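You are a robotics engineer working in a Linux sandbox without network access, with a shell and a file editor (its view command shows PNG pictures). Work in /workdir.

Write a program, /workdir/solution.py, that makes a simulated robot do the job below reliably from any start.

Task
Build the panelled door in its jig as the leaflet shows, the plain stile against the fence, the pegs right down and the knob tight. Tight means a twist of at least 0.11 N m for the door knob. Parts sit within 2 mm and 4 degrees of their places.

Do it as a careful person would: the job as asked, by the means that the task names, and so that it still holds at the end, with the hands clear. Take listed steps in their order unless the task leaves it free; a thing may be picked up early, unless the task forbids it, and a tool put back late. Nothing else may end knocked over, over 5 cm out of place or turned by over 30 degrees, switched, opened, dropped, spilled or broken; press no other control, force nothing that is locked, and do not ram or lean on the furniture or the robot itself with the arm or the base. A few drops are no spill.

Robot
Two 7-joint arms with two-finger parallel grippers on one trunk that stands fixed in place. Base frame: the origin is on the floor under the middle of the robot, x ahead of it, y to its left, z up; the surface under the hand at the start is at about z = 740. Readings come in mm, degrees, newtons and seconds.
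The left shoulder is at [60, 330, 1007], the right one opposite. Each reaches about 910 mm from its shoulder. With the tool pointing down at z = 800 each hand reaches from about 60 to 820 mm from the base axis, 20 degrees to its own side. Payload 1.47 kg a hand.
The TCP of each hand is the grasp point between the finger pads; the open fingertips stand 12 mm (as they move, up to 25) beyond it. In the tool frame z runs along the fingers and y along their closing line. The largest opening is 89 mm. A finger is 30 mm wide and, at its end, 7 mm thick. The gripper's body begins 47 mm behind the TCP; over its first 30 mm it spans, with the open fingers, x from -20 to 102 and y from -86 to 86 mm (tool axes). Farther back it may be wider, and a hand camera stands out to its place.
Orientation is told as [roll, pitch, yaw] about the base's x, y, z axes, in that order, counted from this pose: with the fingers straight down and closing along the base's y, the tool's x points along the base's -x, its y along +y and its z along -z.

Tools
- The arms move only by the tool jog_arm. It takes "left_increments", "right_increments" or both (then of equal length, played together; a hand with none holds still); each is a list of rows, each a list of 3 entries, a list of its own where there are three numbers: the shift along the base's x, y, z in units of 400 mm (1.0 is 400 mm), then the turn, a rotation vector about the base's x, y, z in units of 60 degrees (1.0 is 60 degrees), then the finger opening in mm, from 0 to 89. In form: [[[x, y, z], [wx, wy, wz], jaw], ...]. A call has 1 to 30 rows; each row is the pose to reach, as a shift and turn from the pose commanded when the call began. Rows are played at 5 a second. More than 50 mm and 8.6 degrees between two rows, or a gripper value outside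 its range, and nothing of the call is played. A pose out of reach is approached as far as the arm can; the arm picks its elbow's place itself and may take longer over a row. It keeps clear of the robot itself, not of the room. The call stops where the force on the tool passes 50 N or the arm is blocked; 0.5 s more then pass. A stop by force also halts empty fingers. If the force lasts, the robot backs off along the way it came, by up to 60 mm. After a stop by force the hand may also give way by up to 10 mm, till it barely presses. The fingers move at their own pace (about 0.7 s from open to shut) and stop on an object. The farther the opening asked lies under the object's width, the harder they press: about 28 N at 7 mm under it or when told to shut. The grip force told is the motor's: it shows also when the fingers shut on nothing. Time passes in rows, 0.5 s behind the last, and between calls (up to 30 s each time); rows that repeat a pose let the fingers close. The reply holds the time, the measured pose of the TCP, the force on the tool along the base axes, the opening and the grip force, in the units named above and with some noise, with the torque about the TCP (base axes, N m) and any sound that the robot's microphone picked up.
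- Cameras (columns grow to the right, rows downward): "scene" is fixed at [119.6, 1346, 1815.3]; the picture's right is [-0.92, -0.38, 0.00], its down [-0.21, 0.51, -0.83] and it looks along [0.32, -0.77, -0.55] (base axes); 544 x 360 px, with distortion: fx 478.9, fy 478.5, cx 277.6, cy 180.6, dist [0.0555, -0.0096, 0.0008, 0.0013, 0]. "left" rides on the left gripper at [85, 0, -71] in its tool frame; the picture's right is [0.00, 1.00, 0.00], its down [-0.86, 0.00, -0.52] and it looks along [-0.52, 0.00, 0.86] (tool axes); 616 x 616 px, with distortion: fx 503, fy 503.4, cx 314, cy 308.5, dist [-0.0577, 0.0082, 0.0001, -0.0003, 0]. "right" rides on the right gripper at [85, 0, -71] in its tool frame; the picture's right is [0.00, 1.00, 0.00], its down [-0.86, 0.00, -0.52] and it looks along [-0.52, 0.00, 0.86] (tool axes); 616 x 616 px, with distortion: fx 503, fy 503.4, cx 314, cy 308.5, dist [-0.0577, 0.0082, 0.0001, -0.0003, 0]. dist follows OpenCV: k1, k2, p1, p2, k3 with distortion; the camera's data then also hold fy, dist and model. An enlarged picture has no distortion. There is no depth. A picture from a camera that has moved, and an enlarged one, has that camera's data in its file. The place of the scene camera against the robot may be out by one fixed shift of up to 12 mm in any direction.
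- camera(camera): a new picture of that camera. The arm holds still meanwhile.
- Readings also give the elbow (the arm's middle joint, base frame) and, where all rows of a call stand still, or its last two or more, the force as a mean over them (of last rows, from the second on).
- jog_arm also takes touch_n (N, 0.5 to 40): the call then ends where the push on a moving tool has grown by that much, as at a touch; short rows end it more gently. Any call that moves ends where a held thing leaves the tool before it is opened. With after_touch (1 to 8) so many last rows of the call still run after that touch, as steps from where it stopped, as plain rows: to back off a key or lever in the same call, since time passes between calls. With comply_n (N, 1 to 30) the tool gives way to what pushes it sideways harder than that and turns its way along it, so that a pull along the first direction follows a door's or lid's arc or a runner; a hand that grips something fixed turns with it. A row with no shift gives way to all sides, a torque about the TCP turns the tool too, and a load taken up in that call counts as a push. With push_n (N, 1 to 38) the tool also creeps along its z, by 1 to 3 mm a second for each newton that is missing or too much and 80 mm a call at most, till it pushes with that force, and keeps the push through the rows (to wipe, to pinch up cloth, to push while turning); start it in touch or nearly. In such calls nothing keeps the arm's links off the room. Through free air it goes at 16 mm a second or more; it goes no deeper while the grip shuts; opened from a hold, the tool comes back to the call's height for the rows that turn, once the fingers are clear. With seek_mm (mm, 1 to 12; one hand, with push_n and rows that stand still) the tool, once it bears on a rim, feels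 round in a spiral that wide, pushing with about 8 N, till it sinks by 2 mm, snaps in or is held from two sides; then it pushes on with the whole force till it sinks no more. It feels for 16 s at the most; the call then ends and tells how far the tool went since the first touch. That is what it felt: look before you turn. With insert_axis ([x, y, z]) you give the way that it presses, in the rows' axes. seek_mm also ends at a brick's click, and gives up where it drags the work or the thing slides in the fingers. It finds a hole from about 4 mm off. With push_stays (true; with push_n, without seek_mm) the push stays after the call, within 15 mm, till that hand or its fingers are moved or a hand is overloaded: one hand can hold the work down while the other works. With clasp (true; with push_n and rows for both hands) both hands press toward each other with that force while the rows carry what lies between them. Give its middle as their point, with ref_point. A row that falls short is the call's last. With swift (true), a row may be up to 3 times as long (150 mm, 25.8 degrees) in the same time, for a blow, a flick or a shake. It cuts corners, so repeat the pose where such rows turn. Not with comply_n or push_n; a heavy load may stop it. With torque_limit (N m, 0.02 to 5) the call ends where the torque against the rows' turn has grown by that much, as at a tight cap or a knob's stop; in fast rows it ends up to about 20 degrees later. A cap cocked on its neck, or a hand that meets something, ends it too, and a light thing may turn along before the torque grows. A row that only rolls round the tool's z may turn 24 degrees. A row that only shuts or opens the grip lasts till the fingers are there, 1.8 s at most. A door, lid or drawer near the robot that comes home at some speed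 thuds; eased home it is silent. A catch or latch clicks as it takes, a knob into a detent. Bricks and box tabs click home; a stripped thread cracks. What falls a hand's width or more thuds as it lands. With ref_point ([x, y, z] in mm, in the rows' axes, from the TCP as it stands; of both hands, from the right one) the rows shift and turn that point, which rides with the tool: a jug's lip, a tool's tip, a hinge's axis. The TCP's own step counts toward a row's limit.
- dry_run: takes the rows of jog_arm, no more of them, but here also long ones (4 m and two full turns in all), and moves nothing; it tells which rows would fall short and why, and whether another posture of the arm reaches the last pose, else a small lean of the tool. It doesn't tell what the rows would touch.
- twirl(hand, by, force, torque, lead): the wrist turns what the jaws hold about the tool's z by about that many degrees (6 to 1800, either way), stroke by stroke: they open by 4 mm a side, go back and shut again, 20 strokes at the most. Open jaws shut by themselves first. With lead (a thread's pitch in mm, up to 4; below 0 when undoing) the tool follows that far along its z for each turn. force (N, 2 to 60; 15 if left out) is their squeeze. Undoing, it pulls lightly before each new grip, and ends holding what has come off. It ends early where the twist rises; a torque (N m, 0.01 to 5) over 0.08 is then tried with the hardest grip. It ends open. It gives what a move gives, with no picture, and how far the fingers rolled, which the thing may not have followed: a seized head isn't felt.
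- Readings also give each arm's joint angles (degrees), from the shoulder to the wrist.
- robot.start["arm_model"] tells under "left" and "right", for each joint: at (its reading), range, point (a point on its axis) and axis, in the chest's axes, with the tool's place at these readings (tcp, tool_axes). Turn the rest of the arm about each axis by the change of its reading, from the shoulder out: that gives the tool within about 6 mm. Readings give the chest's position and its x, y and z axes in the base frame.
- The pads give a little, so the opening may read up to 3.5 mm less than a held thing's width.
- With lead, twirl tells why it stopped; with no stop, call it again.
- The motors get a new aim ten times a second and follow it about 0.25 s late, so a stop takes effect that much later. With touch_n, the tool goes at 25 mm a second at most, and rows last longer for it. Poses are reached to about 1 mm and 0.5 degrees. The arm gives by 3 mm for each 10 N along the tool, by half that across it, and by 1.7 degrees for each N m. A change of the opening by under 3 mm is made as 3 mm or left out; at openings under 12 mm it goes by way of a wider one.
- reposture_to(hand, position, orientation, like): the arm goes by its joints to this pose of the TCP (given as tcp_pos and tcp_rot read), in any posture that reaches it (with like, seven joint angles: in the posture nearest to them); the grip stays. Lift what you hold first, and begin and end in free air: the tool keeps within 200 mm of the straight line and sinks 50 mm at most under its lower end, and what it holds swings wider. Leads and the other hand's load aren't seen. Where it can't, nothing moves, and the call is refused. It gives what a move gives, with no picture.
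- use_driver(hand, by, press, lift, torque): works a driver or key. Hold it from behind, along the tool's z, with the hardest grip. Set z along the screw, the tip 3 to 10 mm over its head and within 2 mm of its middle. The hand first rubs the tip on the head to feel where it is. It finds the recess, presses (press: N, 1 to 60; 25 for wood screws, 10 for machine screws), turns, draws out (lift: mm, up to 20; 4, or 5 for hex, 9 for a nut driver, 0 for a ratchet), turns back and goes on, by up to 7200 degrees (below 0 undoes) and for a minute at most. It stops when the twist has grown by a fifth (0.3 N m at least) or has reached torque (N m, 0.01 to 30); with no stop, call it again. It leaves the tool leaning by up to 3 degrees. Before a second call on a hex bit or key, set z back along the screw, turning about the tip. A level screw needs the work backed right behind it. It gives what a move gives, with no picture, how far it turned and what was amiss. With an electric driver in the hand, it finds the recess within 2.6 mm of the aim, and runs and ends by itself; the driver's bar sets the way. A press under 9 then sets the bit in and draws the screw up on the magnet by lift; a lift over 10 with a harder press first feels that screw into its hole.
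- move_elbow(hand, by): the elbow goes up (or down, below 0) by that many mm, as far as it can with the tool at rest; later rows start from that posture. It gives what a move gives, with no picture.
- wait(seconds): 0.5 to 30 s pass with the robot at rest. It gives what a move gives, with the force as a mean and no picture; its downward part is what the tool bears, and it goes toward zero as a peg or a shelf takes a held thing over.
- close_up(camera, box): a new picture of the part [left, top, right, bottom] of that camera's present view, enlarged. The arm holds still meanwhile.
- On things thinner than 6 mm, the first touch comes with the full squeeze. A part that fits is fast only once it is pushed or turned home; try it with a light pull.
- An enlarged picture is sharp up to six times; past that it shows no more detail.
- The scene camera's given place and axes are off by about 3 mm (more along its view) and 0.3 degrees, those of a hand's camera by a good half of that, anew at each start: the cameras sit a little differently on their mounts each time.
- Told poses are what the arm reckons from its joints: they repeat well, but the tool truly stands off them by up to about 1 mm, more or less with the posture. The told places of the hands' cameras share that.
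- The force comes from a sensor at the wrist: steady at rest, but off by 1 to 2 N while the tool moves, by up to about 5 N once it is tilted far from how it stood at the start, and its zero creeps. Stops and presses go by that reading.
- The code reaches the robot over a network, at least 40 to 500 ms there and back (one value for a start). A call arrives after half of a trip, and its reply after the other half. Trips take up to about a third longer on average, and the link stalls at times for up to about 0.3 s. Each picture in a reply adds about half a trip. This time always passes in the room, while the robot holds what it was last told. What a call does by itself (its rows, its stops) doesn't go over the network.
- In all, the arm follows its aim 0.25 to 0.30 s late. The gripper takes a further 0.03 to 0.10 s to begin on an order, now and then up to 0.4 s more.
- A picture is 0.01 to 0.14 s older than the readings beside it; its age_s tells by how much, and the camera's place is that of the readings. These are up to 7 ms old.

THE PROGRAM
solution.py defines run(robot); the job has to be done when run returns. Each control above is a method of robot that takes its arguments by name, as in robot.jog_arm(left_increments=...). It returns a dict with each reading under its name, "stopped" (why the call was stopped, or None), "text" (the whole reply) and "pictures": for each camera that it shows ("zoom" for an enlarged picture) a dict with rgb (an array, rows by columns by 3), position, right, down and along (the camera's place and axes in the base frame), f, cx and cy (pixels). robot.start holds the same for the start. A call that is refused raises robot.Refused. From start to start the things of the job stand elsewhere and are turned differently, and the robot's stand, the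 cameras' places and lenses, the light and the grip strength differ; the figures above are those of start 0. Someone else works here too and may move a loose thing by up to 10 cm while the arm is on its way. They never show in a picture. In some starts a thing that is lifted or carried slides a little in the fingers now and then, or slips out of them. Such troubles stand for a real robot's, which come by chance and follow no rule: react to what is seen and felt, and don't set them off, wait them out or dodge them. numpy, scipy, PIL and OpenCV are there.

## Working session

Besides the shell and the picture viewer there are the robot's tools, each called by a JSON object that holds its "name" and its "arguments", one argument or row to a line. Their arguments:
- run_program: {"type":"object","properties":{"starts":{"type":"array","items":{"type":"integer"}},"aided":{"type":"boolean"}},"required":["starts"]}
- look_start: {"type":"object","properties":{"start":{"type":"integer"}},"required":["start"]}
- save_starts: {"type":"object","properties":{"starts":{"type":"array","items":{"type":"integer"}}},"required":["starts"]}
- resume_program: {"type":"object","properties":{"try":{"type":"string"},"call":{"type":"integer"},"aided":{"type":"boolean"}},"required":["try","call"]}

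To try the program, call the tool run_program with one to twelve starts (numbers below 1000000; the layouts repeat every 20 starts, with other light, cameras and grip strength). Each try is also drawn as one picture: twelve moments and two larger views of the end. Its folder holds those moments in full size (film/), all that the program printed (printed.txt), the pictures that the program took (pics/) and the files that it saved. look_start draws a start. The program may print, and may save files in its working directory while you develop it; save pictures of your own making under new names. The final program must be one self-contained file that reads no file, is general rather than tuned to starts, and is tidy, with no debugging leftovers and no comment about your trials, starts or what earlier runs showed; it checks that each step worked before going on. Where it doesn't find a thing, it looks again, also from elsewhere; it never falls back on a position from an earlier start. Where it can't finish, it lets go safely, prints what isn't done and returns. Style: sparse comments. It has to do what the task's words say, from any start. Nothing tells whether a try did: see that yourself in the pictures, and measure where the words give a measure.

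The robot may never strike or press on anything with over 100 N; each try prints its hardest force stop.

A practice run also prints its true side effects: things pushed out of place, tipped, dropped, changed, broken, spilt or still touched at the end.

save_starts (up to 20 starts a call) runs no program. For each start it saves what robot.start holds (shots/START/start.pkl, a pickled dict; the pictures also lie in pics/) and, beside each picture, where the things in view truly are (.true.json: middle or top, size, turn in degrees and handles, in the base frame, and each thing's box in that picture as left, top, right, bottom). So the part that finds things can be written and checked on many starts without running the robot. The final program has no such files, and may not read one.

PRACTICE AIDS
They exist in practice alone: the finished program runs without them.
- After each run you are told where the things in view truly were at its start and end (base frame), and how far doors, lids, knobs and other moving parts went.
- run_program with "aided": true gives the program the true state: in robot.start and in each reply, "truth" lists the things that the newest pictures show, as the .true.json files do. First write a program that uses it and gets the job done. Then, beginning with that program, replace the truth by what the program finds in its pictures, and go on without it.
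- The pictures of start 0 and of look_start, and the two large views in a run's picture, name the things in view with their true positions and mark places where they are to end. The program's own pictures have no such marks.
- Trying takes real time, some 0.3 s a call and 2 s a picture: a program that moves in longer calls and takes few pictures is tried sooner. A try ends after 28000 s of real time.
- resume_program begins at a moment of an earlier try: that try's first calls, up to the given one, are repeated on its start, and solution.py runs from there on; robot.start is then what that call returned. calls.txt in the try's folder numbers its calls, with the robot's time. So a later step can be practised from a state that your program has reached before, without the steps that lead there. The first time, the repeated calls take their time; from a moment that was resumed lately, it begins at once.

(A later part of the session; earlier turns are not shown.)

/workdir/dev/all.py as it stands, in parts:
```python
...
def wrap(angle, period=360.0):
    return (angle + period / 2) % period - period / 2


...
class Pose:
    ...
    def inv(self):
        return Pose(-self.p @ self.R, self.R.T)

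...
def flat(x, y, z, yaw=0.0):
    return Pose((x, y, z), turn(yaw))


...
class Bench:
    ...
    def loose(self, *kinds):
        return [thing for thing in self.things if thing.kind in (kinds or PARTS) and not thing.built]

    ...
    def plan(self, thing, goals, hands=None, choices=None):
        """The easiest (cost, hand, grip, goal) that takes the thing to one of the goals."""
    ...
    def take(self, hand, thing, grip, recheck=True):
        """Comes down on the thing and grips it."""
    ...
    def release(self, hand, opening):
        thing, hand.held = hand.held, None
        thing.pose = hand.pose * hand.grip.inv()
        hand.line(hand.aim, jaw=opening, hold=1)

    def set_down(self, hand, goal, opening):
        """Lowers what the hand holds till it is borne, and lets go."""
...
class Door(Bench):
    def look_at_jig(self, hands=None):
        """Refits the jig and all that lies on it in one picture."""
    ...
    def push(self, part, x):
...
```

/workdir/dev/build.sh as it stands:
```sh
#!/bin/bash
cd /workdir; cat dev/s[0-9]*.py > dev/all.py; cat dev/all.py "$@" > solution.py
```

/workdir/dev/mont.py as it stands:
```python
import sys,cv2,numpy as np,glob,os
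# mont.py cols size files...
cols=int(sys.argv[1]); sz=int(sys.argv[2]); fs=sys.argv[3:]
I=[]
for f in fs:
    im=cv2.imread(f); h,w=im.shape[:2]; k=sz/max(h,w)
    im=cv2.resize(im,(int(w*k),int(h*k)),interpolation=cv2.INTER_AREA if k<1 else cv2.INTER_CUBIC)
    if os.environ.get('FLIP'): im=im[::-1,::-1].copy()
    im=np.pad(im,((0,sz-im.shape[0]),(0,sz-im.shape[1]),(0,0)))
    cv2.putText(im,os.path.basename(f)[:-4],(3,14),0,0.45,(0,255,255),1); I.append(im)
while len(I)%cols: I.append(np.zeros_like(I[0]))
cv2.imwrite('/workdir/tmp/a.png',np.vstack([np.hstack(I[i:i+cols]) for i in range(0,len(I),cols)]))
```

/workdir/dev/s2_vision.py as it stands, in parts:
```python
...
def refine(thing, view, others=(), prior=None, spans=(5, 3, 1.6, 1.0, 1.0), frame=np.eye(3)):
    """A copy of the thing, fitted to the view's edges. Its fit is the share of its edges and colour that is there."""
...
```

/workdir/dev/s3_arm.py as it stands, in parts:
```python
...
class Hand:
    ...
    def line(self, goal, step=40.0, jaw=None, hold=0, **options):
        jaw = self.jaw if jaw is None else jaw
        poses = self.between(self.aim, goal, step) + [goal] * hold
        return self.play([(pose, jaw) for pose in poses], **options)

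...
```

```bash
cd /workdir; grep -v "built" runs/013_start2/printed.txt | cut -c1-150 | awk '/slide/{c++; if(c%3) next} {print}' | head -120; ls runs/013_start2/pics/*.png | wc -l;  python3 dev/mont.py 6 320 $(ls runs/013_start2/pics/*.png | tail -30)
```

```text
found panel (687.3, 480.2, 740.0 | yaw 166.1, tilt 0.0) 1.00
found plain stile (619.7, 257.4, 740.0 | yaw -179.2, tilt 0.0) 1.00
found panel (638.9, -316.1, 740.0 | yaw 179.9, tilt 0.0) 0.98
found knob stile (577.6, -152.6, 740.0 | yaw -6.2, tilt 0.0) 0.97
found rack (480.1, 400.6, 740.0 | yaw 90.0, tilt 0.0) 0.96
found muntin (659.4, -419.4, 740.0 | yaw 179.1, tilt 0.0) 0.93
found rail (612.8, 352.5, 740.0 | yaw -9.4, tilt 0.0) 0.90
found rail (654.0, -233.2, 740.0 | yaw 178.1, tilt 0.0) 0.81
found peg (556.4, 536.6, 740.0 | yaw 0.0, tilt 0.0) 1.00
found peg (480.1, 340.4, 744.0 | yaw 0.0, tilt 0.0) 0.96
found peg (480.1, 420.5, 744.0 | yaw 0.0, tilt 0.0) 0.95
found peg (480.1, 380.5, 744.0 | yaw -0.0, tilt 0.0) 0.95
found knob (490.2, -265.7, 740.0 | yaw 0.0, tilt 0.0) 0.78
PLAN plain stile 0.9503977971685774 left (0.0, 0.0, 26.9 | yaw -0.0, tilt 0.0)
take plain stile left fit 1.00 shift 0.6 (0.0, 0.0, 26.9 | yaw -0.0, tilt 0.0) 48
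set plain stile stopped in r [ 1.1 -0.3 -0.1] [ 0.1  0.1 -0.5]
jig jig (703.2, 49.2, 752.0 | yaw -0.1, tilt 0.0) 1.00
staged (-61.5, 0.0, -0.0 | yaw -89.8, tilt 0.0) 1.00
push left 0.0 (600.7, 49.4, 766.1 | yaw 179.9, tilt 0.0) None
pushed [1.4 0.5 0.2] [-2.   0.4 -0.1] [ 0.02 -0.05  0.07] None
jig jig (703.6, 48.9, 752.0 | yaw -0.1, tilt 0.0) 1.00
PLAN rail 0.24769394552118823 left (0.0, 0.0, 26.5 | yaw 180.0, tilt 0.0)
take rail left fit 0.94 shift 0.4 (0.0, 0.0, 26.5 | yaw 180.0, tilt 0.0) 52
set rail stopped in r [ 0.7 -0.2  0.1] [ 0.2 -0.1 -0.1]
jig jig (703.2, 49.6, 752.0 | yaw 0.0, tilt 0.0) 1.00
staged (-129.7, 109.3, -0.0 | yaw -0.3, tilt 0.0) 0.98
  slide (-119.9, 109.9, 0.3 | yaw -0.2, tilt 0.1) [0.5 0.4 2.6] [-0.02  0.13 -0.02] stopped in
jig jig (703.4, 49.2, 752.0 | yaw -0.0, tilt 0.0) 1.00
PLAN rail 0.19404116835731441 right (0.0, 0.0, 26.5 | yaw -0.0, tilt 0.0)
take rail right fit 0.93 shift 0.6 (0.0, 0.0, 26.5 | yaw -0.0, tilt 0.0) 52
set rail stopped in r [0.7 0.6 0.1] [0.4 0.1 0.1]
jig jig (703.0, 49.1, 752.0 | yaw -0.0, tilt 0.0) 1.00
staged (-129.9, -109.3, 0.0 | yaw -179.9, tilt 0.0) 0.98
  slide (-119.5, -110.2, -0.3 | yaw -180.0, tilt 0.1) [-1.6 -0.8  2.6] [-0.01 -0.1  -0.02] None
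  slide (-106.8, -109.9, 0.0 | yaw -180.0, tilt 0.1) [-1.4  0.3  3.2] [-0.05  0.01 -0.04] None
  slide (-98.1, -110.3, 0.0 | yaw -180.0, tilt 0.1) [-0.8 -0.2  2.6] [-0.09 -0.02 -0.03] None
jig jig (703.4, 48.7, 752.0 | yaw -0.0, tilt 0.0) 1.00
PLAN panel 0.1974441003483004 left (0.0, 0.0, 23.3 | yaw -0.0, tilt 0.0)
take panel left fit 1.00 shift 0.3 (0.0, 0.0, 23.3 | yaw -0.0, tilt 0.0) 70
set panel stopped in r [ 0.6 -0.6 -0.2] [ 0.1  0.  -0.4]
jig jig (703.6, 49.7, 752.0 | yaw -0.0, tilt 0.0) 1.00
staged (-221.3, -1.9, -0.0 | yaw 90.2, tilt 0.0) 1.00
  slide (-209.6, -0.5, -0.2 | yaw 90.0, tilt 0.1) [-0.8 -0.1  2.1] [ 0.06  0.09 -0.04] None
  slide (-197.4, -0.0, -0.2 | yaw 90.0, tilt 0.1) [-1.5 -0.2  3.1] [0.06 0.03 0.01] None
  slide (-186.1, -0.3, -0.2 | yaw 89.9, tilt 0.1) [-2.  -0.2  3.4] [-0.03  0.01  0.  ] None
  slide (-173.9, 0.4, -0.2 | yaw 90.0, tilt 0.1) [-1.   0.1  2.5] [ 0.    0.02 -0.02] None
  slide (-162.0, -0.0, -0.3 | yaw 90.0, tilt 0.1) [-1.7 -0.3  2.2] [ 0.02 -0.02 -0.03] None
push left 0.0 (491.8, 49.7, 766.1 | yaw 180.0, tilt 0.0) None
pushed [ 1.4 -0.6 -0.3] [-2.4 -0.4  0.6] [ 0.   -0.06 -0.06] None
jig jig (703.4, 49.4, 752.0 | yaw -0.1, tilt 0.0) 1.00
PLAN muntin 0.29197819529634295 right (0.0, 0.0, 27.2 | yaw -0.0, tilt 0.0)
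take muntin right fit 1.00 shift 0.5 (0.0, 0.0, 27.2 | yaw -0.0, tilt 0.0) 44
set muntin stopped in r [ 0.1  0.2 -0.1] [0.  0.  0.2]
jig jig (702.9, 48.9, 752.0 | yaw -0.0, tilt 0.0) 1.00
staged (-209.6, 0.4, 0.0 | yaw -90.0, tilt 0.0) 1.00
  slide (-201.7, 0.0, 0.1 | yaw -90.0, tilt 0.1) [-1.1 -0.3  3.2] [-0.19  0.04 -0.06] None
  slide (-189.8, -0.2, 0.0 | yaw -89.9, tilt 0.2) [-0.8  0.   2.7] [0.15 0.06 0.04] None
  slide (-178.3, -0.2, 0.0 | yaw -90.3, tilt 0.1) [-0.5  1.2  3.4] [-0.34  0.07 -0.07] None
  slide (-165.8, 0.2, -0.3 | yaw -90.0, tilt 0.2) [-0.2  1.   3.2] [-0.23  0.03 -0.01] None
  slide (-154.1, -0.3, -0.3 | yaw -89.9, tilt 0.1) [-1.3  0.4  3.4] [ 0.02 -0.01  0.02] None
push left 0.0 (514.3, 49.0, 766.1 | yaw 180.0, tilt 0.0) None
pushed [ 1.7  0.4 -0.1] [-0.7  0.4  0.6] [ 0.   -0.05  0.02] None
jig jig (703.5, 49.5, 752.0 | yaw -0.0, tilt 0.0) 1.00
PLAN panel 0.2796885080264939 right (0.0, 0.0, 23.3 | yaw -0.0, tilt 0.0)
take panel right fit 1.00 shift 1.2 (0.0, 0.0, 23.3 | yaw -0.0, tilt 0.0) 70
set panel stopped in r [ 0.4 -0.2 -0.3] [ 0.3 -0.1  0.8]
jig jig (702.6, 49.5, 752.0 | yaw 0.0, tilt 0.0) 1.00
staged (-221.2, 0.3, 0.0 | yaw -90.0, tilt 0.0) 1.00
  slide (-214.1, 0.2, -0.1 | yaw -90.1, tilt 0.1) [-1.2 -0.2  2.6] [ 0.07 -0.03 -0.01] None
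  slide (-202.7, 0.2, -0.2 | yaw -89.6, tilt 0.1) [-1.3 -0.1  2.9] [-0.02  0.02 -0.01] None
  slide (-190.4, 0.8, 0.0 | yaw -90.1, tilt 0.1) [-2.  -0.9  4.9] [-0.02  0.05  0.01] None
  slide (-178.5, 0.7, -0.3 | yaw -90.2, tilt 0.1) [-0.9  0.7  3.9] [-0.09  0.08  0.01] None
  slide (-167.8, 1.1, -0.1 | yaw -90.1, tilt 0.1) [-1.   0.8  3. ] [-0.04  0.03 -0.04] None
push left 0.0 (482.8, 49.4, 766.1 | yaw -180.0, tilt 0.0) None
pushed [ 1.4 -0.5 -0.2] [-0.6  0.  -0.2] [ 0.02 -0.04 -0.01] None
jig jig (703.2, 49.1, 752.0 | yaw -0.1, tilt 0.0) 1.00
PLAN knob stile 0.42237567538856213 right (0.0, 0.0, 26.9 | yaw 180.0, tilt 0.0)
take knob stile right fit 1.00 shift 0.4 (0.0, 0.0, 26.9 | yaw 180.0, tilt 0.0) 48
set knob stile stopped in r [-0.   0.6 10.4] [ 0.7 -0.1 -1. ]
jig jig (702.9, 49.3, 752.0 | yaw -0.1, tilt 0.0) 1.00
staged (-214.8, -0.6, 0.0 | yaw 91.8, tilt 0.0) 0.63
push left 0.0 (454.9, 49.7, 766.1 | yaw 179.9, tilt 0.0) None
pushed [-10.6  -0.8  -0.4] [-1.1  0.  -0.8] [-0.01  0.01 -0.05] stopped in
jig jig (703.0, 49.5, 752.0 | yaw -0.1, tilt 0.0) 1.00
28
```

View /workdir/tmp/a.png

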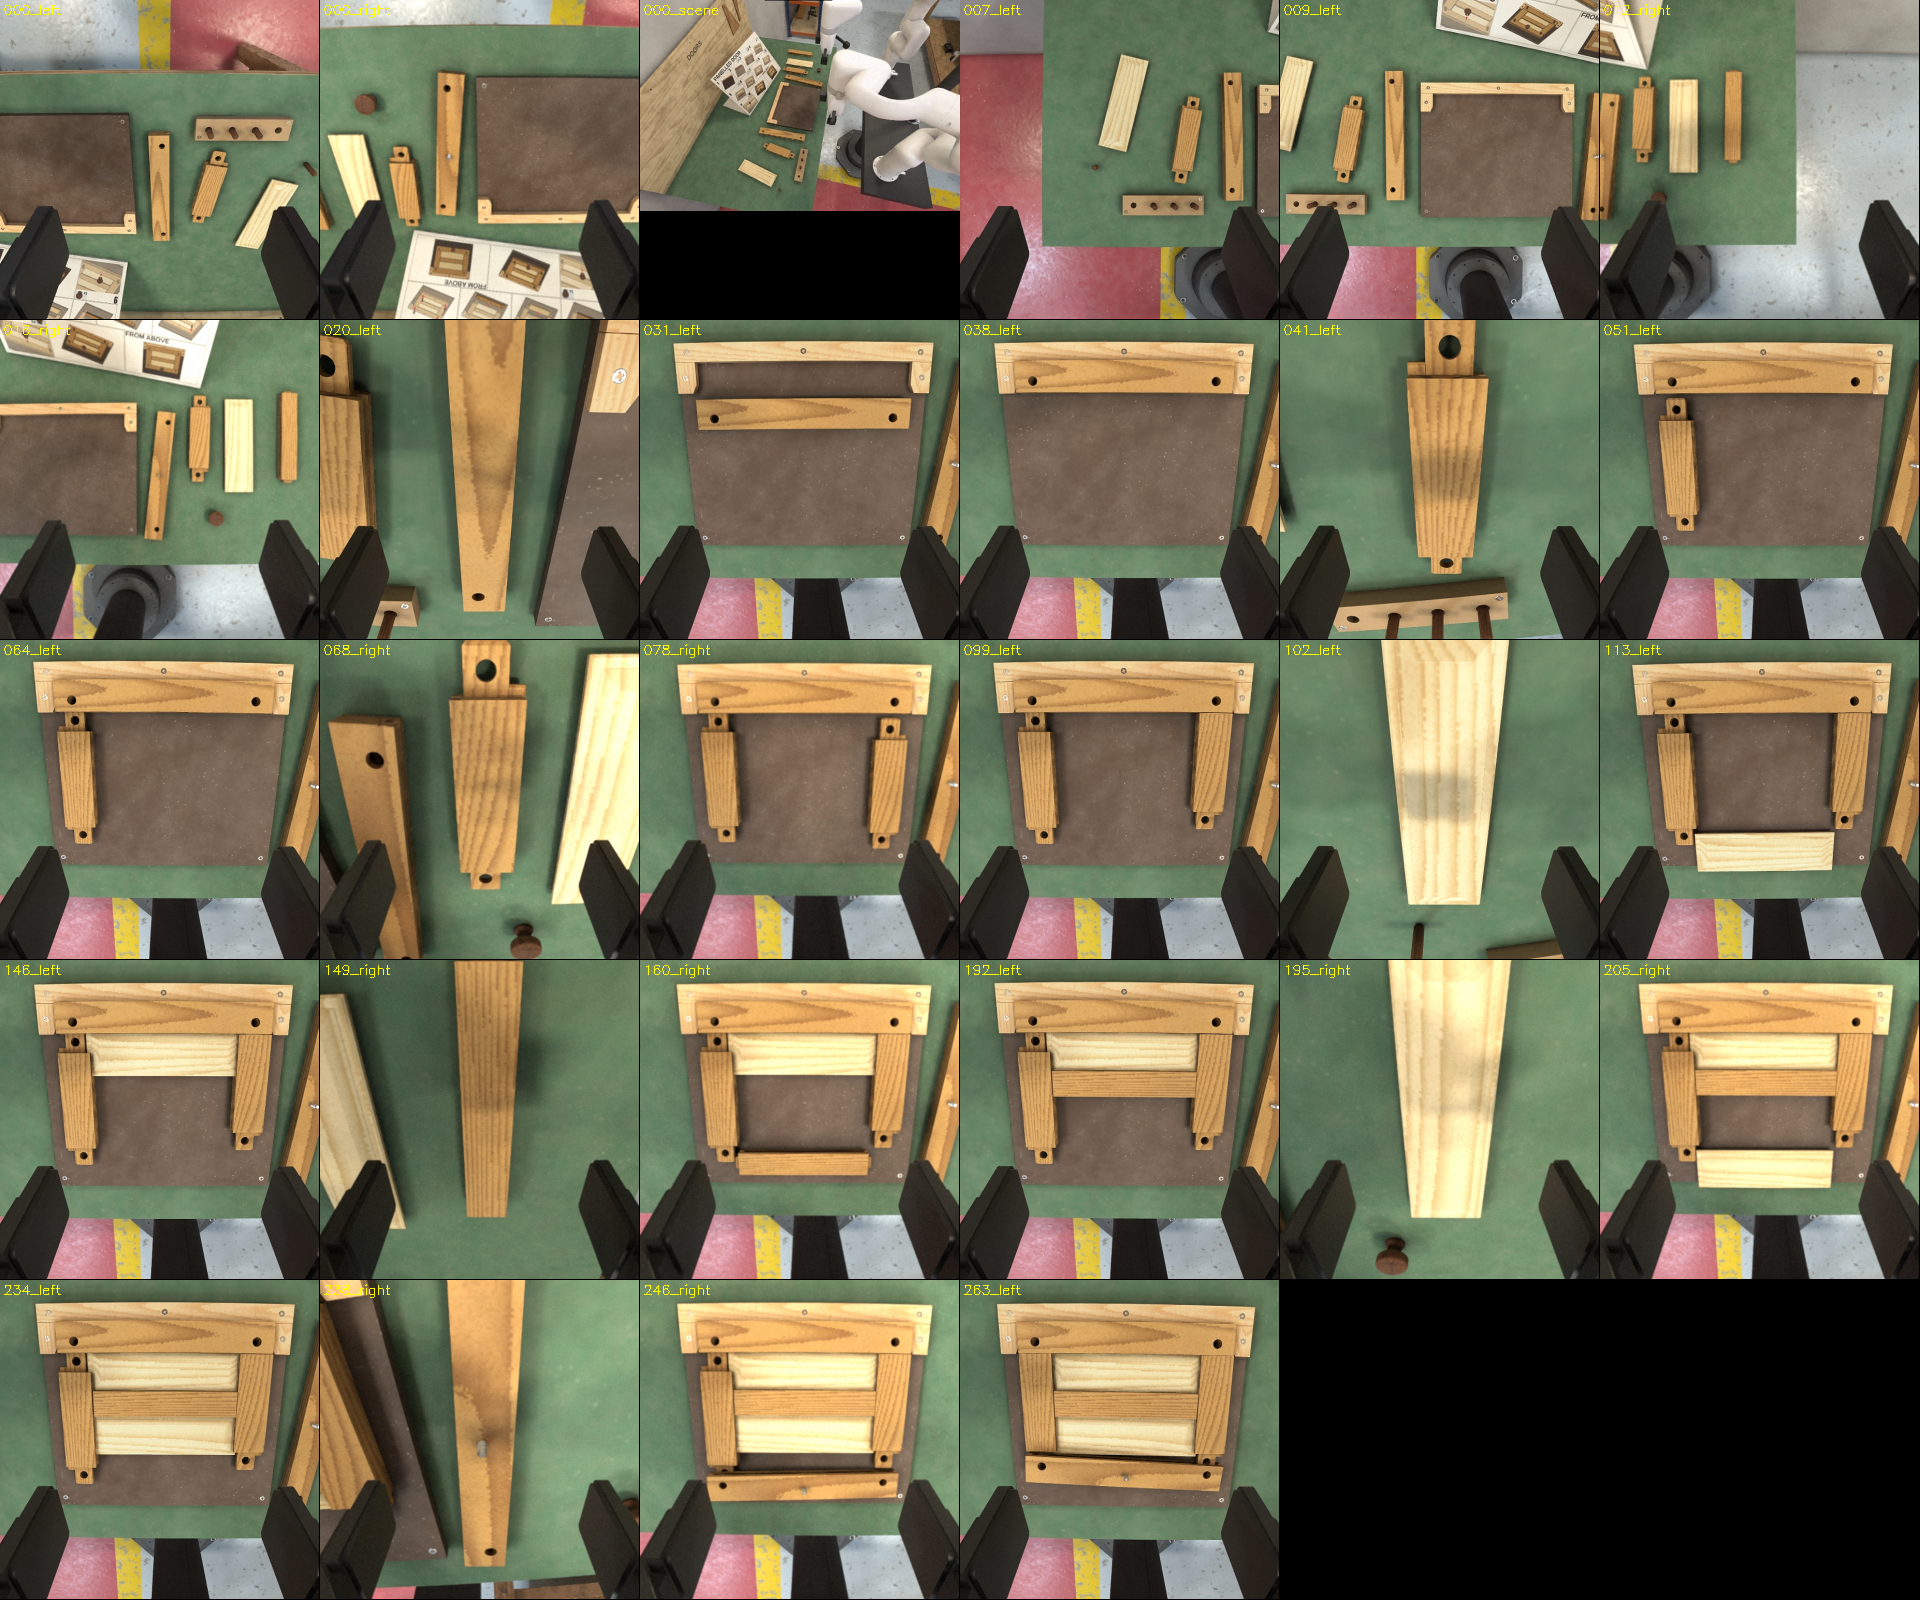

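```bash
cd /workdir; cat > tmp/x.py <<'E'


def log(*a):
    print(*a)
np.set_printoptions(suppress=True, precision=1)

def fit_part(self, kind, x, y, yaw, start, held_to):
        halves = (0, 180) if kind in ('panel', 'muntin') else (0,)
        goals = [self.jig.pose * flat(start, y, 0, yaw + half) for half in halves]
        (cost, hand, grip, goal), part = min(((self.plan(part, goals), part) for part in self.loose(kind)), key=lambda o: o[0][0])
        self.take(hand, part, grip)
        self.set_down(hand, goal, grip.opening)
        view = self.look_at_jig([hand])
        seen = refine(part, view, self.things)
        part.pose = seen.pose
        local = self.jig.pose.inv() * part.pose
        log('staged', local, '%.2f' % seen.fit)
        yaw = min((yaw + half for half in halves), key=lambda a: abs(wrap(a - local.yaw)))
        if kind not in ('plain stile','knob stile'):
            cost, hand, grip, goal = self.plan(part, [self.jig.pose * flat(start, y, 0, yaw)],[hand])
            self.take(hand, part, grip, recheck=False)
            P=lambda xx,off: self.jig.pose * flat(xx, y+off, -0.5, yaw) * hand.grip
            a,b={'rail':(-122,-112),'panel':(-188,-176),'muntin':(-181,-170)}[kind]
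            for off in ([2.5,1.5,0.8,-0.8,-1.5,-2.5,0] if x!=-137 else [0]):
                hand.line(P(start,0),step=3)
                hand.line(P(a-2,0),step=3,touch_n=10)
                hand.line(P(a,off),step=1.5)
                row=[]
                for xx in np.arange(a+1.5,b,1.5):
                    hand.line(P(xx,off),step=2)
                    q=self.jig.pose.inv() * hand.pose * hand.grip.inv()
                    row.append('%.1f/%.1f:%.0f,%.0f,%.2f'%(q.p[0],q.p[1]-y,hand.force[0],hand.force[1],hand.moment[2]))
                    if hand.force[0]<-16: break
                log('OFF',kind,off,' '.join(row))
                if off: hand.line(P(a,off),step=2)
            s=hand.line(P(held_to+(2 if kind=='rail' else 0),0),step=3,touch_n=18)
            log('END',s and s[:10],self.jig.pose.inv() * hand.pose * hand.grip.inv(),hand.force)
            self.release(hand, grip.opening)
        if kind != 'rail':
            self.push(part, x+4)
        part.pose = self.jig.pose * flat(x, y, 0, yaw)
        part.built = True
        if kind=='knob stile': self.look_at_jig()
Door.fit_part=fit_part
E
dev/build.sh tmp/x.py
```

```text
(no output)
```

{"name": "run_program", "arguments": {
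  "starts": [2,4],
  "aided": true
}}

```text
start 2: the program ran to its end; ended at 655 s after 448 calls; force stops 0; side effects: none; picture: runs/014_start2/film.png
truly, at the start (base frame, mm): plain stile middle [620.0, 257.0, 749.0], turned -179.0 degrees; knob stile middle [578.0, -153.0, 755.0], turned -6.0 degrees; muntin middle [659.0, -420.0, 749.0], turned 179.0 degrees; door rail middle [613.0, 352.0, 749.0], turned 81.0 degrees; door panel middle [687.0, 480.0, 748.0], turned 166.0 degrees; door rail middle [654.0, -234.0, 749.0], turned -92.0 degrees; door panel middle [640.0, -316.0, 748.0], turned 0.0 degrees; walnut peg middle [556.0, 537.0, 760.0], turned -125.0 degrees; walnut peg middle [480.0, 420.0, 764.0], turned -90.0 degrees; walnut peg middle [480.0, 380.0, 764.0], turned -90.0 degrees; walnut peg middle [480.0, 340.0, 764.0], turned -90.0 degrees; door knob middle [490.0, -267.0, 754.0], turned 59.0 degrees
truly, at the end (base frame, mm): plain stile middle [685.0, 50.0, 761.0], turned -90.0 degrees; knob stile middle [525.0, 50.0, 767.0], turned 90.0 degrees; muntin middle [606.0, 50.0, 761.0], turned -90.0 degrees; door rail middle [605.0, 160.0, 761.0], turned 90.0 degrees; door panel middle [645.0, 49.0, 760.0], turned 90.0 degrees; door rail middle [605.0, -60.0, 761.0], turned -90.0 degrees; door panel middle [567.0, 50.0, 760.0], turned 90.0 degrees; walnut peg middle [556.0, 537.0, 760.0], turned -125.0 degrees; walnut peg middle [480.0, 340.0, 764.0], turned -90.0 degrees; leaflet middle [896.0, -49.0, 873.0], turned -101.0 degrees
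0 -179.2/-0.3:0,0,-0.01 -178.2/0.0:0,0,-0.01 -177.0/0.2:1,0,-0.02 -174.1/0.0:1,0,-0.01 -173.4/0.2:1,-0,-0.01 -172.4/0.1:1,0,-0.01 -170.2/-0.7:1,0,0.00
END None (-149.7, -0.2, -0.9 | yaw -90.1, tilt 0.1) [ 0.1  0.  -0.2]
push left 0.0 (514.4, 49.2, 766.1 | yaw 180.0, tilt 0.0) None
pushed [-1.7 -0.7 -0.8] [-7.2  0.3  2. ] [ 0.1 -0.1  0.2] None
take panel right fit 1.00 shift 1.2 (0.0, 0.0, 23.3 | yaw -0.0, tilt 0.0) 70
set panel stopped in r [ 0.2 -0.1  0.1] [ 0.3 -0.1  0.4]
jig jig (703.0, 49.6, 752.0 | yaw 0.0, tilt 0.0) 1.00
   built (-58.4, -0.0, -0.0 | yaw 90.0, tilt 0.0) panel 0.00
   built (-18.0, 0.4, -0.0 | yaw -90.0, tilt 0.0) plain stile 0.66
   built (-97.2, 110.6, -0.0 | yaw 0.1, tilt 0.0) rail 1.00
   built (-96.9, -0.0, -0.0 | yaw -90.1, tilt 0.0) muntin 1.00
   built (-97.6, -110.6, 0.0 | yaw -179.3, tilt 0.0) rail 0.97
staged (-221.6, -0.4, 0.0 | yaw -90.3, tilt 0.0) 1.00
OFF panel 0 -186.3/0.0:0,1,-0.02 -185.8/0.2:-1,-0,0.02 -184.2/0.2:-1,-0,0.02 -182.2/-0.2:-1,-0,0.02 -181.6/-0.1:-1,-0,0.02 -179.3/0.2:-1,-0,0.01 -178.8/0.0:-1,0,0.02
END None (-166.9, 0.2, -0.1 | yaw -89.7, tilt 0.2) [-0.3 -0.5  3.1]
push left 0.0 (484.0, 49.4, 766.1 | yaw -180.0, tilt 0.0) None
pushed [-1.2 -0.3 -1.3] [-6.1  0.6  0.9] [ 0.1 -0.1  0. ] None
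take knob stile right fit 1.00 shift 0.3 (0.0, 0.0, 26.9 | yaw 180.0, tilt 0.0) 48
set knob stile stopped in r [0.2 0.6 0. ] [0.8 0.3 0.1]
jig jig (702.7, 49.4, 752.0 | yaw 0.0, tilt 0.0) 1.00
   built (-58.4, -0.0, -0.0 | yaw 90.0, tilt 0.0) panel 0.00
   built (-18.0, 0.5, -0.0 | yaw -90.0, tilt 0.0) plain stile 0.62
   built (-135.6, -0.1, 0.0 | yaw -90.1, tilt 0.0) panel 1.00
   built (-97.5, 110.8, -0.0 | yaw 0.1, tilt 0.0) rail 0.99
   built (-95.6, 0.0, 0.0 | yaw -90.0, tilt 0.0) muntin 0.60
   built (-97.9, -110.8, 0.0 | yaw -179.2, tilt 0.0) rail 0.97
staged (-211.8, 0.7, 0.0 | yaw 89.9, tilt 0.0) 0.98
push left 0.0 (450.0, 49.4, 766.1 | yaw -180.0, tilt 0.0) None
pushed [-2.2 -0.3 -0.8] [-9.2  1.7  3.5] [ 0.1 -0.   0.1] None
jig jig (703.2, 49.4, 752.0 | yaw -0.0, tilt 0.0) 1.00
   built (-58.4, -0.0, -0.0 | yaw 90.0, tilt 0.0) panel 0.00
   built (-17.9, 0.7, -0.0 | yaw -90.0, tilt 0.0) plain stile 0.85
   built (-177.7, 0.3, 0.0 | yaw 89.9, tilt 0.0) knob stile 1.00
   built (-135.6, -0.1, 0.0 | yaw -90.1, tilt 0.0) panel 0.00
   built (-97.3, 110.8, -0.0 | yaw 0.0, tilt 0.0) rail 1.00
   built (-94.6, 0.0, 0.0 | yaw -88.4, tilt 0.0) muntin 0.28
   built (-98.0, -110.0, -0.0 | yaw 180.0, tilt 0.0) rail 1.00

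start 4: the program crashed; ended at 93 s after 41 calls; force stops 0; side effects: door stile is still touched; picture: runs/014_start4/film.png
truly, at the start (base frame, mm): plain stile middle [489.0, 157.0, 749.0], turned 7.0 degrees; knob stile middle [508.0, -267.0, 755.0], turned 174.0 degrees; muntin middle [481.0, -535.0, 749.0], turned -10.0 degrees; door rail middle [543.0, 230.0, 749.0], turned 88.0 degrees; door panel middle [631.0, 339.0, 748.0], turned 20.0 degrees; door rail middle [535.0, -335.0, 749.0], turned -90.0 degrees; door panel middle [538.0, -425.0, 748.0], turned -11.0 degrees; walnut peg middle [452.0, 422.0, 760.0], turned -39.0 degrees; walnut peg middle [380.0, 320.0, 764.0], turned -90.0 degrees; walnut peg middle [380.0, 280.0, 764.0], turned -90.0 degrees; walnut peg middle [380.0, 240.0, 764.0], turned -90.0 degrees; door knob middle [375.0, -364.0, 754.0], turned -57.0 degrees; leaflet middle [820.0, -40.0, 873.0], turned -98.0 degrees
truly, at the end (base frame, mm): plain stile middle [502.0, -46.0, 761.0], turned -82.0 degrees; knob stile middle [508.0, -267.0, 755.0], turned 174.0 degrees; muntin middle [481.0, -535.0, 749.0], turned -10.0 degrees; door rail middle [473.0, 59.0, 779.0], turned 90.0 degrees; door panel middle [631.0, 339.0, 748.0], turned 20.0 degrees; door rail middle [535.0, -335.0, 749.0], turned -90.0 degrees; door panel middle [538.0, -425.0, 748.0], turned -11.0 degrees; walnut peg middle [452.0, 422.0, 760.0], turned -39.0 degrees; walnut peg middle [380.0, 320.0, 764.0], turned -90.0 degrees; walnut peg middle [380.0, 280.0, 764.0], turned -90.0 degrees; walnut peg middle [380.0, 240.0, 764.0], turned -90.0 degrees; door knob middle [375.0, -364.0, 754.0], turned -57.0 degrees; leaflet middle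 [820.0, -40.0, 873.0], turned -98.0 degrees
.2, 156.4, 740.0 | yaw 6.8, tilt 0.0) 0.97
found muntin (480.9, -536.2, 740.0 | yaw 170.4, tilt 0.0) 0.90
found rail (543.0, 229.1, 740.0 | yaw -2.4, tilt 0.0) 0.87
found rail (535.9, -334.6, 740.0 | yaw -179.9, tilt 0.0) 0.81
found knob stile (509.0, -266.7, 740.0 | yaw 174.6, tilt 0.0) 0.80
found panel (537.2, -425.2, 740.0 | yaw 169.0, tilt 0.0) 0.73
found peg (452.2, 422.2, 740.0 | yaw 0.0, tilt 0.0) 0.88
found knob (374.6, -365.1, 740.0 | yaw 0.0, tilt 0.0) 0.87
found peg (380.5, 319.5, 744.0 | yaw 0.0, tilt 0.0) 0.82
found peg (380.4, 279.5, 744.0 | yaw 0.0, tilt 0.0) 0.79
found peg (380.4, 239.5, 744.0 | yaw -0.0, tilt 0.0) 0.77
take plain stile left fit 1.00 shift 1.4 (0.0, 0.0, 26.9 | yaw 180.0, tilt 0.0) 48
set plain stile stopped in r [ 0.3 -0.8  0. ] [-0.1 -0.5  0.4]
jig jig (603.9, -50.3, 752.0 | yaw -0.0, tilt 0.0) 1.00
staged (-61.0, -0.6, 0.0 | yaw -89.8, tilt 0.0) 0.98
push left 0.0 (501.9, -50.3, 766.1 | yaw 180.0, tilt 0.0) stopped in row 4 (left hand): the force on the tool changed by as much as was asked; the commanded pose now lies on the row's line, as far along as the tool got
pushed [-30.6  -0.9  15.9] [0.3 0.7 2. ] [-0. -0.  0.] stopped in
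take rail left fit 0.93 shift 0.6 (0.0, 0.0, 26.5 | yaw 180.0, tilt 0.0) 52
set rail stopped in r [ 0.6 -1.  17.1] [ 0.2 -0.4  0.6]
jig jig (602.7, -50.3, 752.0 | yaw -0.0, tilt 0.0) 1.00
   built (-20.1, 1.3, 0.0 | yaw -90.4, tilt 0.0) plain stile 0.16
staged (-128.6, 109.9, 0.0 | yaw -1.0, tilt 0.0) 0.27
Traceback (most recent call last):
  File "solution.py", line 1180, in run
    Door(robot).build()
    ~~~~~~~~~~~~~~~~~^^
  File "solution.py", line 1176, in build
    self.fit_part(*step)
    ~~~~~~~~~~~~~^^^^^^^
  File "solution.py", line 1201, in fit_part
    self.take(hand, part, grip, recheck=False)
    ~~~~~~~~~^^^^^^^^^^^^^^^^^^^^^^^^^^^^^^^^^
  File "solution.py", line 1066, in take
    raise Trouble('the fingers came down on something: %s %s %s' % (stopped, hand.pose, at))
<run_path>.Trouble: the fingers came down on something: stopped in row 7 (left hand): the force on the tool changed by as much as was asked; the commanded pose now lies on the row's line, as far along as the tool got (474.0, 60.2, 792.2 | yaw 178.7, tilt 0.3) (474.2, 59.6, 778.5 | yaw 178.9, tilt 0.0)
```

```bash
cd /workdir; grep -E "OFF|END|pushed" runs/014_start2/printed.txt | cut -c1-220; tail -12 runs/014_start4/calls.txt | cut -c1-200; python3 dev/mont.py 3 616 $(ls runs/014_start4/pics/*.png | tail -4) runs/014_start2/pics/$(ls runs/014_start2/pics | grep png | tail -1)
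```

```text
pushed [-2.9 -0.1 -0.5] [-1.4 -0.1 -0.3] [ 0.  -0.1  0. ] stopped in
OFF rail 2.5 -120.3/2.8:-1,-1,-0.05 -118.9/3.4:-2,-1,-0.03 -117.8/3.0:-2,0,-0.01 -117.8/3.0:-5,1,0.04 -117.8/2.9:-9,1,0.05 -117.7/2.9:-10,1,0.06
OFF rail 1.5 -121.2/1.4:-1,-0,0.02 -119.7/1.8:-1,-1,0.01 -118.0/1.9:0,0,-0.05 -116.5/1.7:-2,0,-0.03 -116.1/1.6:-3,-0,-0.04 -113.6/1.3:-1,-0,-0.03
OFF rail 0.8 -120.6/2.0:-1,0,0.00 -118.6/1.1:-2,1,-0.04 -117.7/1.2:0,-0,-0.01 -115.6/0.5:0,0,0.00 -114.8/0.7:-0,0,0.00 -112.7/1.3:-0,0,-0.02
OFF rail -0.8 -121.2/-0.5:-1,-0,-0.01 -118.3/-1.0:-0,0,0.01 -117.8/-0.7:-0,0,0.00 -115.9/-0.5:-1,0,0.03 -114.2/-0.3:-1,1,0.02 -113.0/-1.3:-1,0,0.01
OFF rail -1.5 -120.0/-1.3:-1,0,0.00 -118.8/-2.3:-0,0,-0.01 -117.7/-2.0:-0,0,0.00 -116.2/-1.3:-0,-0,0.02 -114.9/-1.3:-1,0,0.00 -113.0/-1.3:-1,0,0.00
OFF rail -2.5 -119.9/-2.4:-1,0,-0.01 -119.1/-2.2:-0,-0,-0.01 -118.0/-1.9:-0,0,-0.01 -116.2/-2.3:-2,1,0.03 -115.8/-1.9:-4,2,0.13 -115.6/-1.6:-6,2,0.09
OFF rail 0 -120.9/0.2:-1,0,-0.01 -119.1/-0.6:-1,-1,-0.02 -117.9/0.5:-0,-0,-0.01 -115.8/-0.1:-0,-0,-0.01 -115.2/-0.4:-2,-0,-0.05 -113.1/-0.2:-1,-0,-0.04
END None (-97.5, 109.7, -0.4 | yaw -0.0, tilt 0.1) [-5.6  0.   2.4]
OFF rail 2.5 -120.7/3.0:-1,-1,-0.04 -119.8/2.9:1,1,0.02 -117.5/2.7:0,0,0.03 -117.5/2.8:-5,-0,-0.03 -117.4/2.7:-8,-1,0.03 -117.4/2.7:-10,-2,-0.01
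OFF rail 1.5 -120.9/1.8:-1,0,-0.01 -119.1/2.0:-1,-0,-0.02 -117.9/1.6:0,1,0.02 -115.8/1.4:-1,-0,-0.11 -115.6/1.5:-6,-2,-0.16 -115.0/1.7:-6,-2,-0.16
OFF rail 0.8 -121.7/1.5:-2,0,-0.06 -119.9/1.3:-2,0,-0.05 -118.4/1.4:-2,0,-0.03 -116.8/1.3:-2,0,-0.04 -115.3/1.4:-2,0,-0.04 -114.8/1.4:-4,-0,-0.10
OFF rail -0.8 -121.1/0.5:-2,-0,-0.04 -119.9/0.5:-2,0,-0.04 -118.6/0.6:-2,-0,-0.05 -117.0/0.5:-2,0,-0.04 -115.4/0.4:-2,0,-0.06 -113.9/0.5:-2,0,0.00
OFF rail -1.5 -121.3/-0.1:-2,0,-0.03 -119.6/-0.4:-1,0,-0.05 -118.3/-0.5:-1,0,-0.04 -116.8/-0.6:-1,0,-0.03 -115.5/-0.5:-2,0,-0.02 -115.0/-0.2:-3,0,0.01
OFF rail -2.5 -120.6/-1.0:-2,0,-0.04 -119.8/-1.2:-2,1,-0.03 -118.6/-1.4:-1,0,-0.03 -116.7/-1.5:-1,0,-0.04 -115.7/-1.3:-3,-0,0.00 -115.4/-1.0:-4,1,0.01
OFF rail 0 -121.2/1.4:-1,0,-0.02 -119.6/1.4:-2,-0,-0.03 -118.0/1.3:-2,-0,-0.04 -116.6/1.2:-2,-0,-0.03 -115.7/1.5:-3,-1,-0.05 -115.0/1.2:-2,0,-0.09
END None (-97.3, -109.1, -0.5 | yaw -179.8, tilt 0.1) [-3.9 -0.6  4.9]
OFF panel 2.5 -186.4/2.7:-2,-0,-0.01 -185.9/2.9:-2,0,0.00 -182.8/2.6:1,-0,-0.02 -182.8/2.6:-2,0,0.01 -182.6/2.5:-4,0,0.12 -181.8/2.0:-6,0,0.31 -181.3/1.8:-8,0,0.43
OFF panel 1.5 -187.1/1.2:-2,-0,-0.01 -185.8/2.0:-1,0,-0.03 -183.7/1.3:-1,-0,0.08 -182.0/1.4:-1,-0,-0.09 -180.6/1.4:-1,0,-0.06 -178.6/1.9:-1,-0,-0.03 -177.5/1.4:-1,-1,-0.05
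OFF panel 0.8 -186.7/1.0:-1,1,0.01 -185.5/0.9:-1,-0,0.06 -182.8/0.3:-1,-0,0.03 -182.0/0.8:-1,-0,0.04 -181.6/1.1:-1,-0,0.07 -179.4/0.9:-1,0,0.06 -177.4/0.5:-1,0,0.03
OFF panel -0.8 -186.2/-0.0:-0,0,0.00 -185.0/-1.1:-1,-0,0.00 -182.7/-0.5:-0,-0,0.00 -182.1/-1.1:-2,1,-0.09 -181.5/-0.8:-4,1,-0.22 -181.3/-0.8:-5,2,-0.29 -180.6/-0.7:-8,3,-0.48
OFF panel -1.5 -186.9/-1.8:-1,0,0.03 -184.7/-1.1:-0,0,0.00 -183.4/-2.2:-0,0,-0.01 -182.3/-1.7:-1,0,-0.10 -181.5/-1.4:-4,2,-0.24 -181.4/-1.4:-4,1,-0.28 -180.8/-1.2:-7,3,-0.52
OFF panel -2.5 -186.3/-2.8:-1,0,-0.02 -185.3/-2.0:-0,0,0.00 -183.2/-2.7:-0,0,-0.01 -182.7/-2.9:-1,0,-0.01 -182.3/-2.6:-3,0,-0.30 -181.7/-2.2:-6,3,-0.43 -181.4/-2.2:-8,3,-0.51
OFF panel 0 -186.6/0.2:-0,0,0.01 -184.5/0.2:-0,0,0.01 -183.6/0.6:-0,0,-0.01 -182.2/-0.4:-0,-0,0.00 -180.7/-0.1:-0,0,0.00 -179.1/-0.6:-1,1,-0.02 -177.0/0.2:-1,0,0.00
END None (-160.1, -0.3, -0.1 | yaw 89.9, tilt 0.1) [-0.4  0.3 -0.1]
pushed [-2.4 -0.4 -0.4] [-9.5  2.5  2.9] [-0.  -0.   0.1] None
OFF muntin 2.5 -180.5/2.5:-0,-1,-0.02 -179.0/2.7:-0,1,0.05 -176.3/2.2:-1,-1,0.08 -175.1/2.7:-1,-0,0.13 -174.4/2.2:-3,-2,0.28 -174.0/2.3:-5,-3,0.37 -173.4/2.2:-6,-2,0.46
OFF muntin 1.5 -180.1/1.9:-0,-0,-0.10 -177.8/2.0:-0,0,-0.06 -176.9/0.9:0,0,-0.06 -174.9/1.7:1,0,0.00 -174.4/2.2:-0,-1,0.03 -172.4/2.0:-1,0,-0.11 -171.3/2.0:-1,-0,0.04
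OFF muntin 0.8 -181.2/1.1:-1,-1,0.00 -179.6/1.0:-1,1,0.00 -178.6/0.9:-1,0,0.00 -175.7/1.2:-0,1,0.07 -173.8/1.1:0,1,0.00 -173.1/1.4:-0,-0,-0.02 -171.2/1.3:-1,0,0.09
OFF muntin -0.8 -179.6/-0.5:0,-0,0.01 -178.4/-0.2:0,0,0.00 -175.9/-0.9:0,-0,0.02 -175.1/-0.4:1,-0,-0.01 -173.7/-1.2:0,0,0.00 -171.8/-0.7:1,0,-0.02 -170.6/-0.5:-0,-0,-0.01
OFF muntin -1.5 -179.5/-1.5:0,-0,0.01 -178.9/-1.4:0,0,-0.01 -176.8/-0.9:1,-0,-0.01 -174.4/-1.3:0,-0,0.00 -173.4/-0.9:0,0,-0.01 -172.1/-2.3:0,0,-0.02 -170.2/-1.3:0,1,-0.01
OFF muntin -2.5 -179.2/-2.7:1,0,0.00 -178.3/-2.5:1,0,-0.01 -176.5/-2.3:1,0,-0.01 -175.9/-2.6:-1,1,-0.13 -175.0/-1.7:-3,1,-0.29 -174.4/-0.8:-4,1,-0.42 -173.8/-0.7:-6,2,-0.60
OFF muntin 0 -179.2/-0.3:0,0,-0.01 -178.2/0.0:0,0,-0.01 -177.0/0.2:1,0,-0.02 -174.1/0.0:1,0,-0.01 -173.4/0.2:1,-0,-0.01 -172.4/0.1:1,0,-0.01 -170.2/-0.7:1,0,0.00
END None (-149.7, -0.2, -0.9 | yaw -90.1, tilt 0.1) [ 0.1  0.  -0.2]
pushed [-1.7 -0.7 -0.8] [-7.2  0.3  2. ] [ 0.1 -0.1  0.2] None
OFF panel 0 -186.3/0.0:0,1,-0.02 -185.8/0.2:-1,-0,0.02 -184.2/0.2:-1,-0,0.02 -182.2/-0.2:-1,-0,0.02 -181.6/-0.1:-1,-0,0.02 -179.3/0.2:-1,-0,0.01 -178.8/0.0:-1,0,0.02
END None (-166.9, 0.2, -0.1 | yaw -89.7, tilt 0.2) [-0.3 -0.5  3.1]
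pushed [-1.2 -0.3 -1.3] [-6.1  0.6  0.9] [ 0.1 -0.1  0. ] None
pushed [-2.2 -0.3 -0.8] [-9.2  1.7  3.5] [ 0.1 -0.   0.1] None
30 74.1 s camera
31 75.6 s jog_arm
32 77.8 s jog_arm
33 79.1 s jog_arm
34 82.5 s jog_arm
35 83.7 s jog_arm
36 84.9 s jog_arm
37 87.2 s jog_arm
38 87.3 s camera
39 89.5 s jog_arm
40 90.7 s jog_arm
41 92.7 s jog_arm
```

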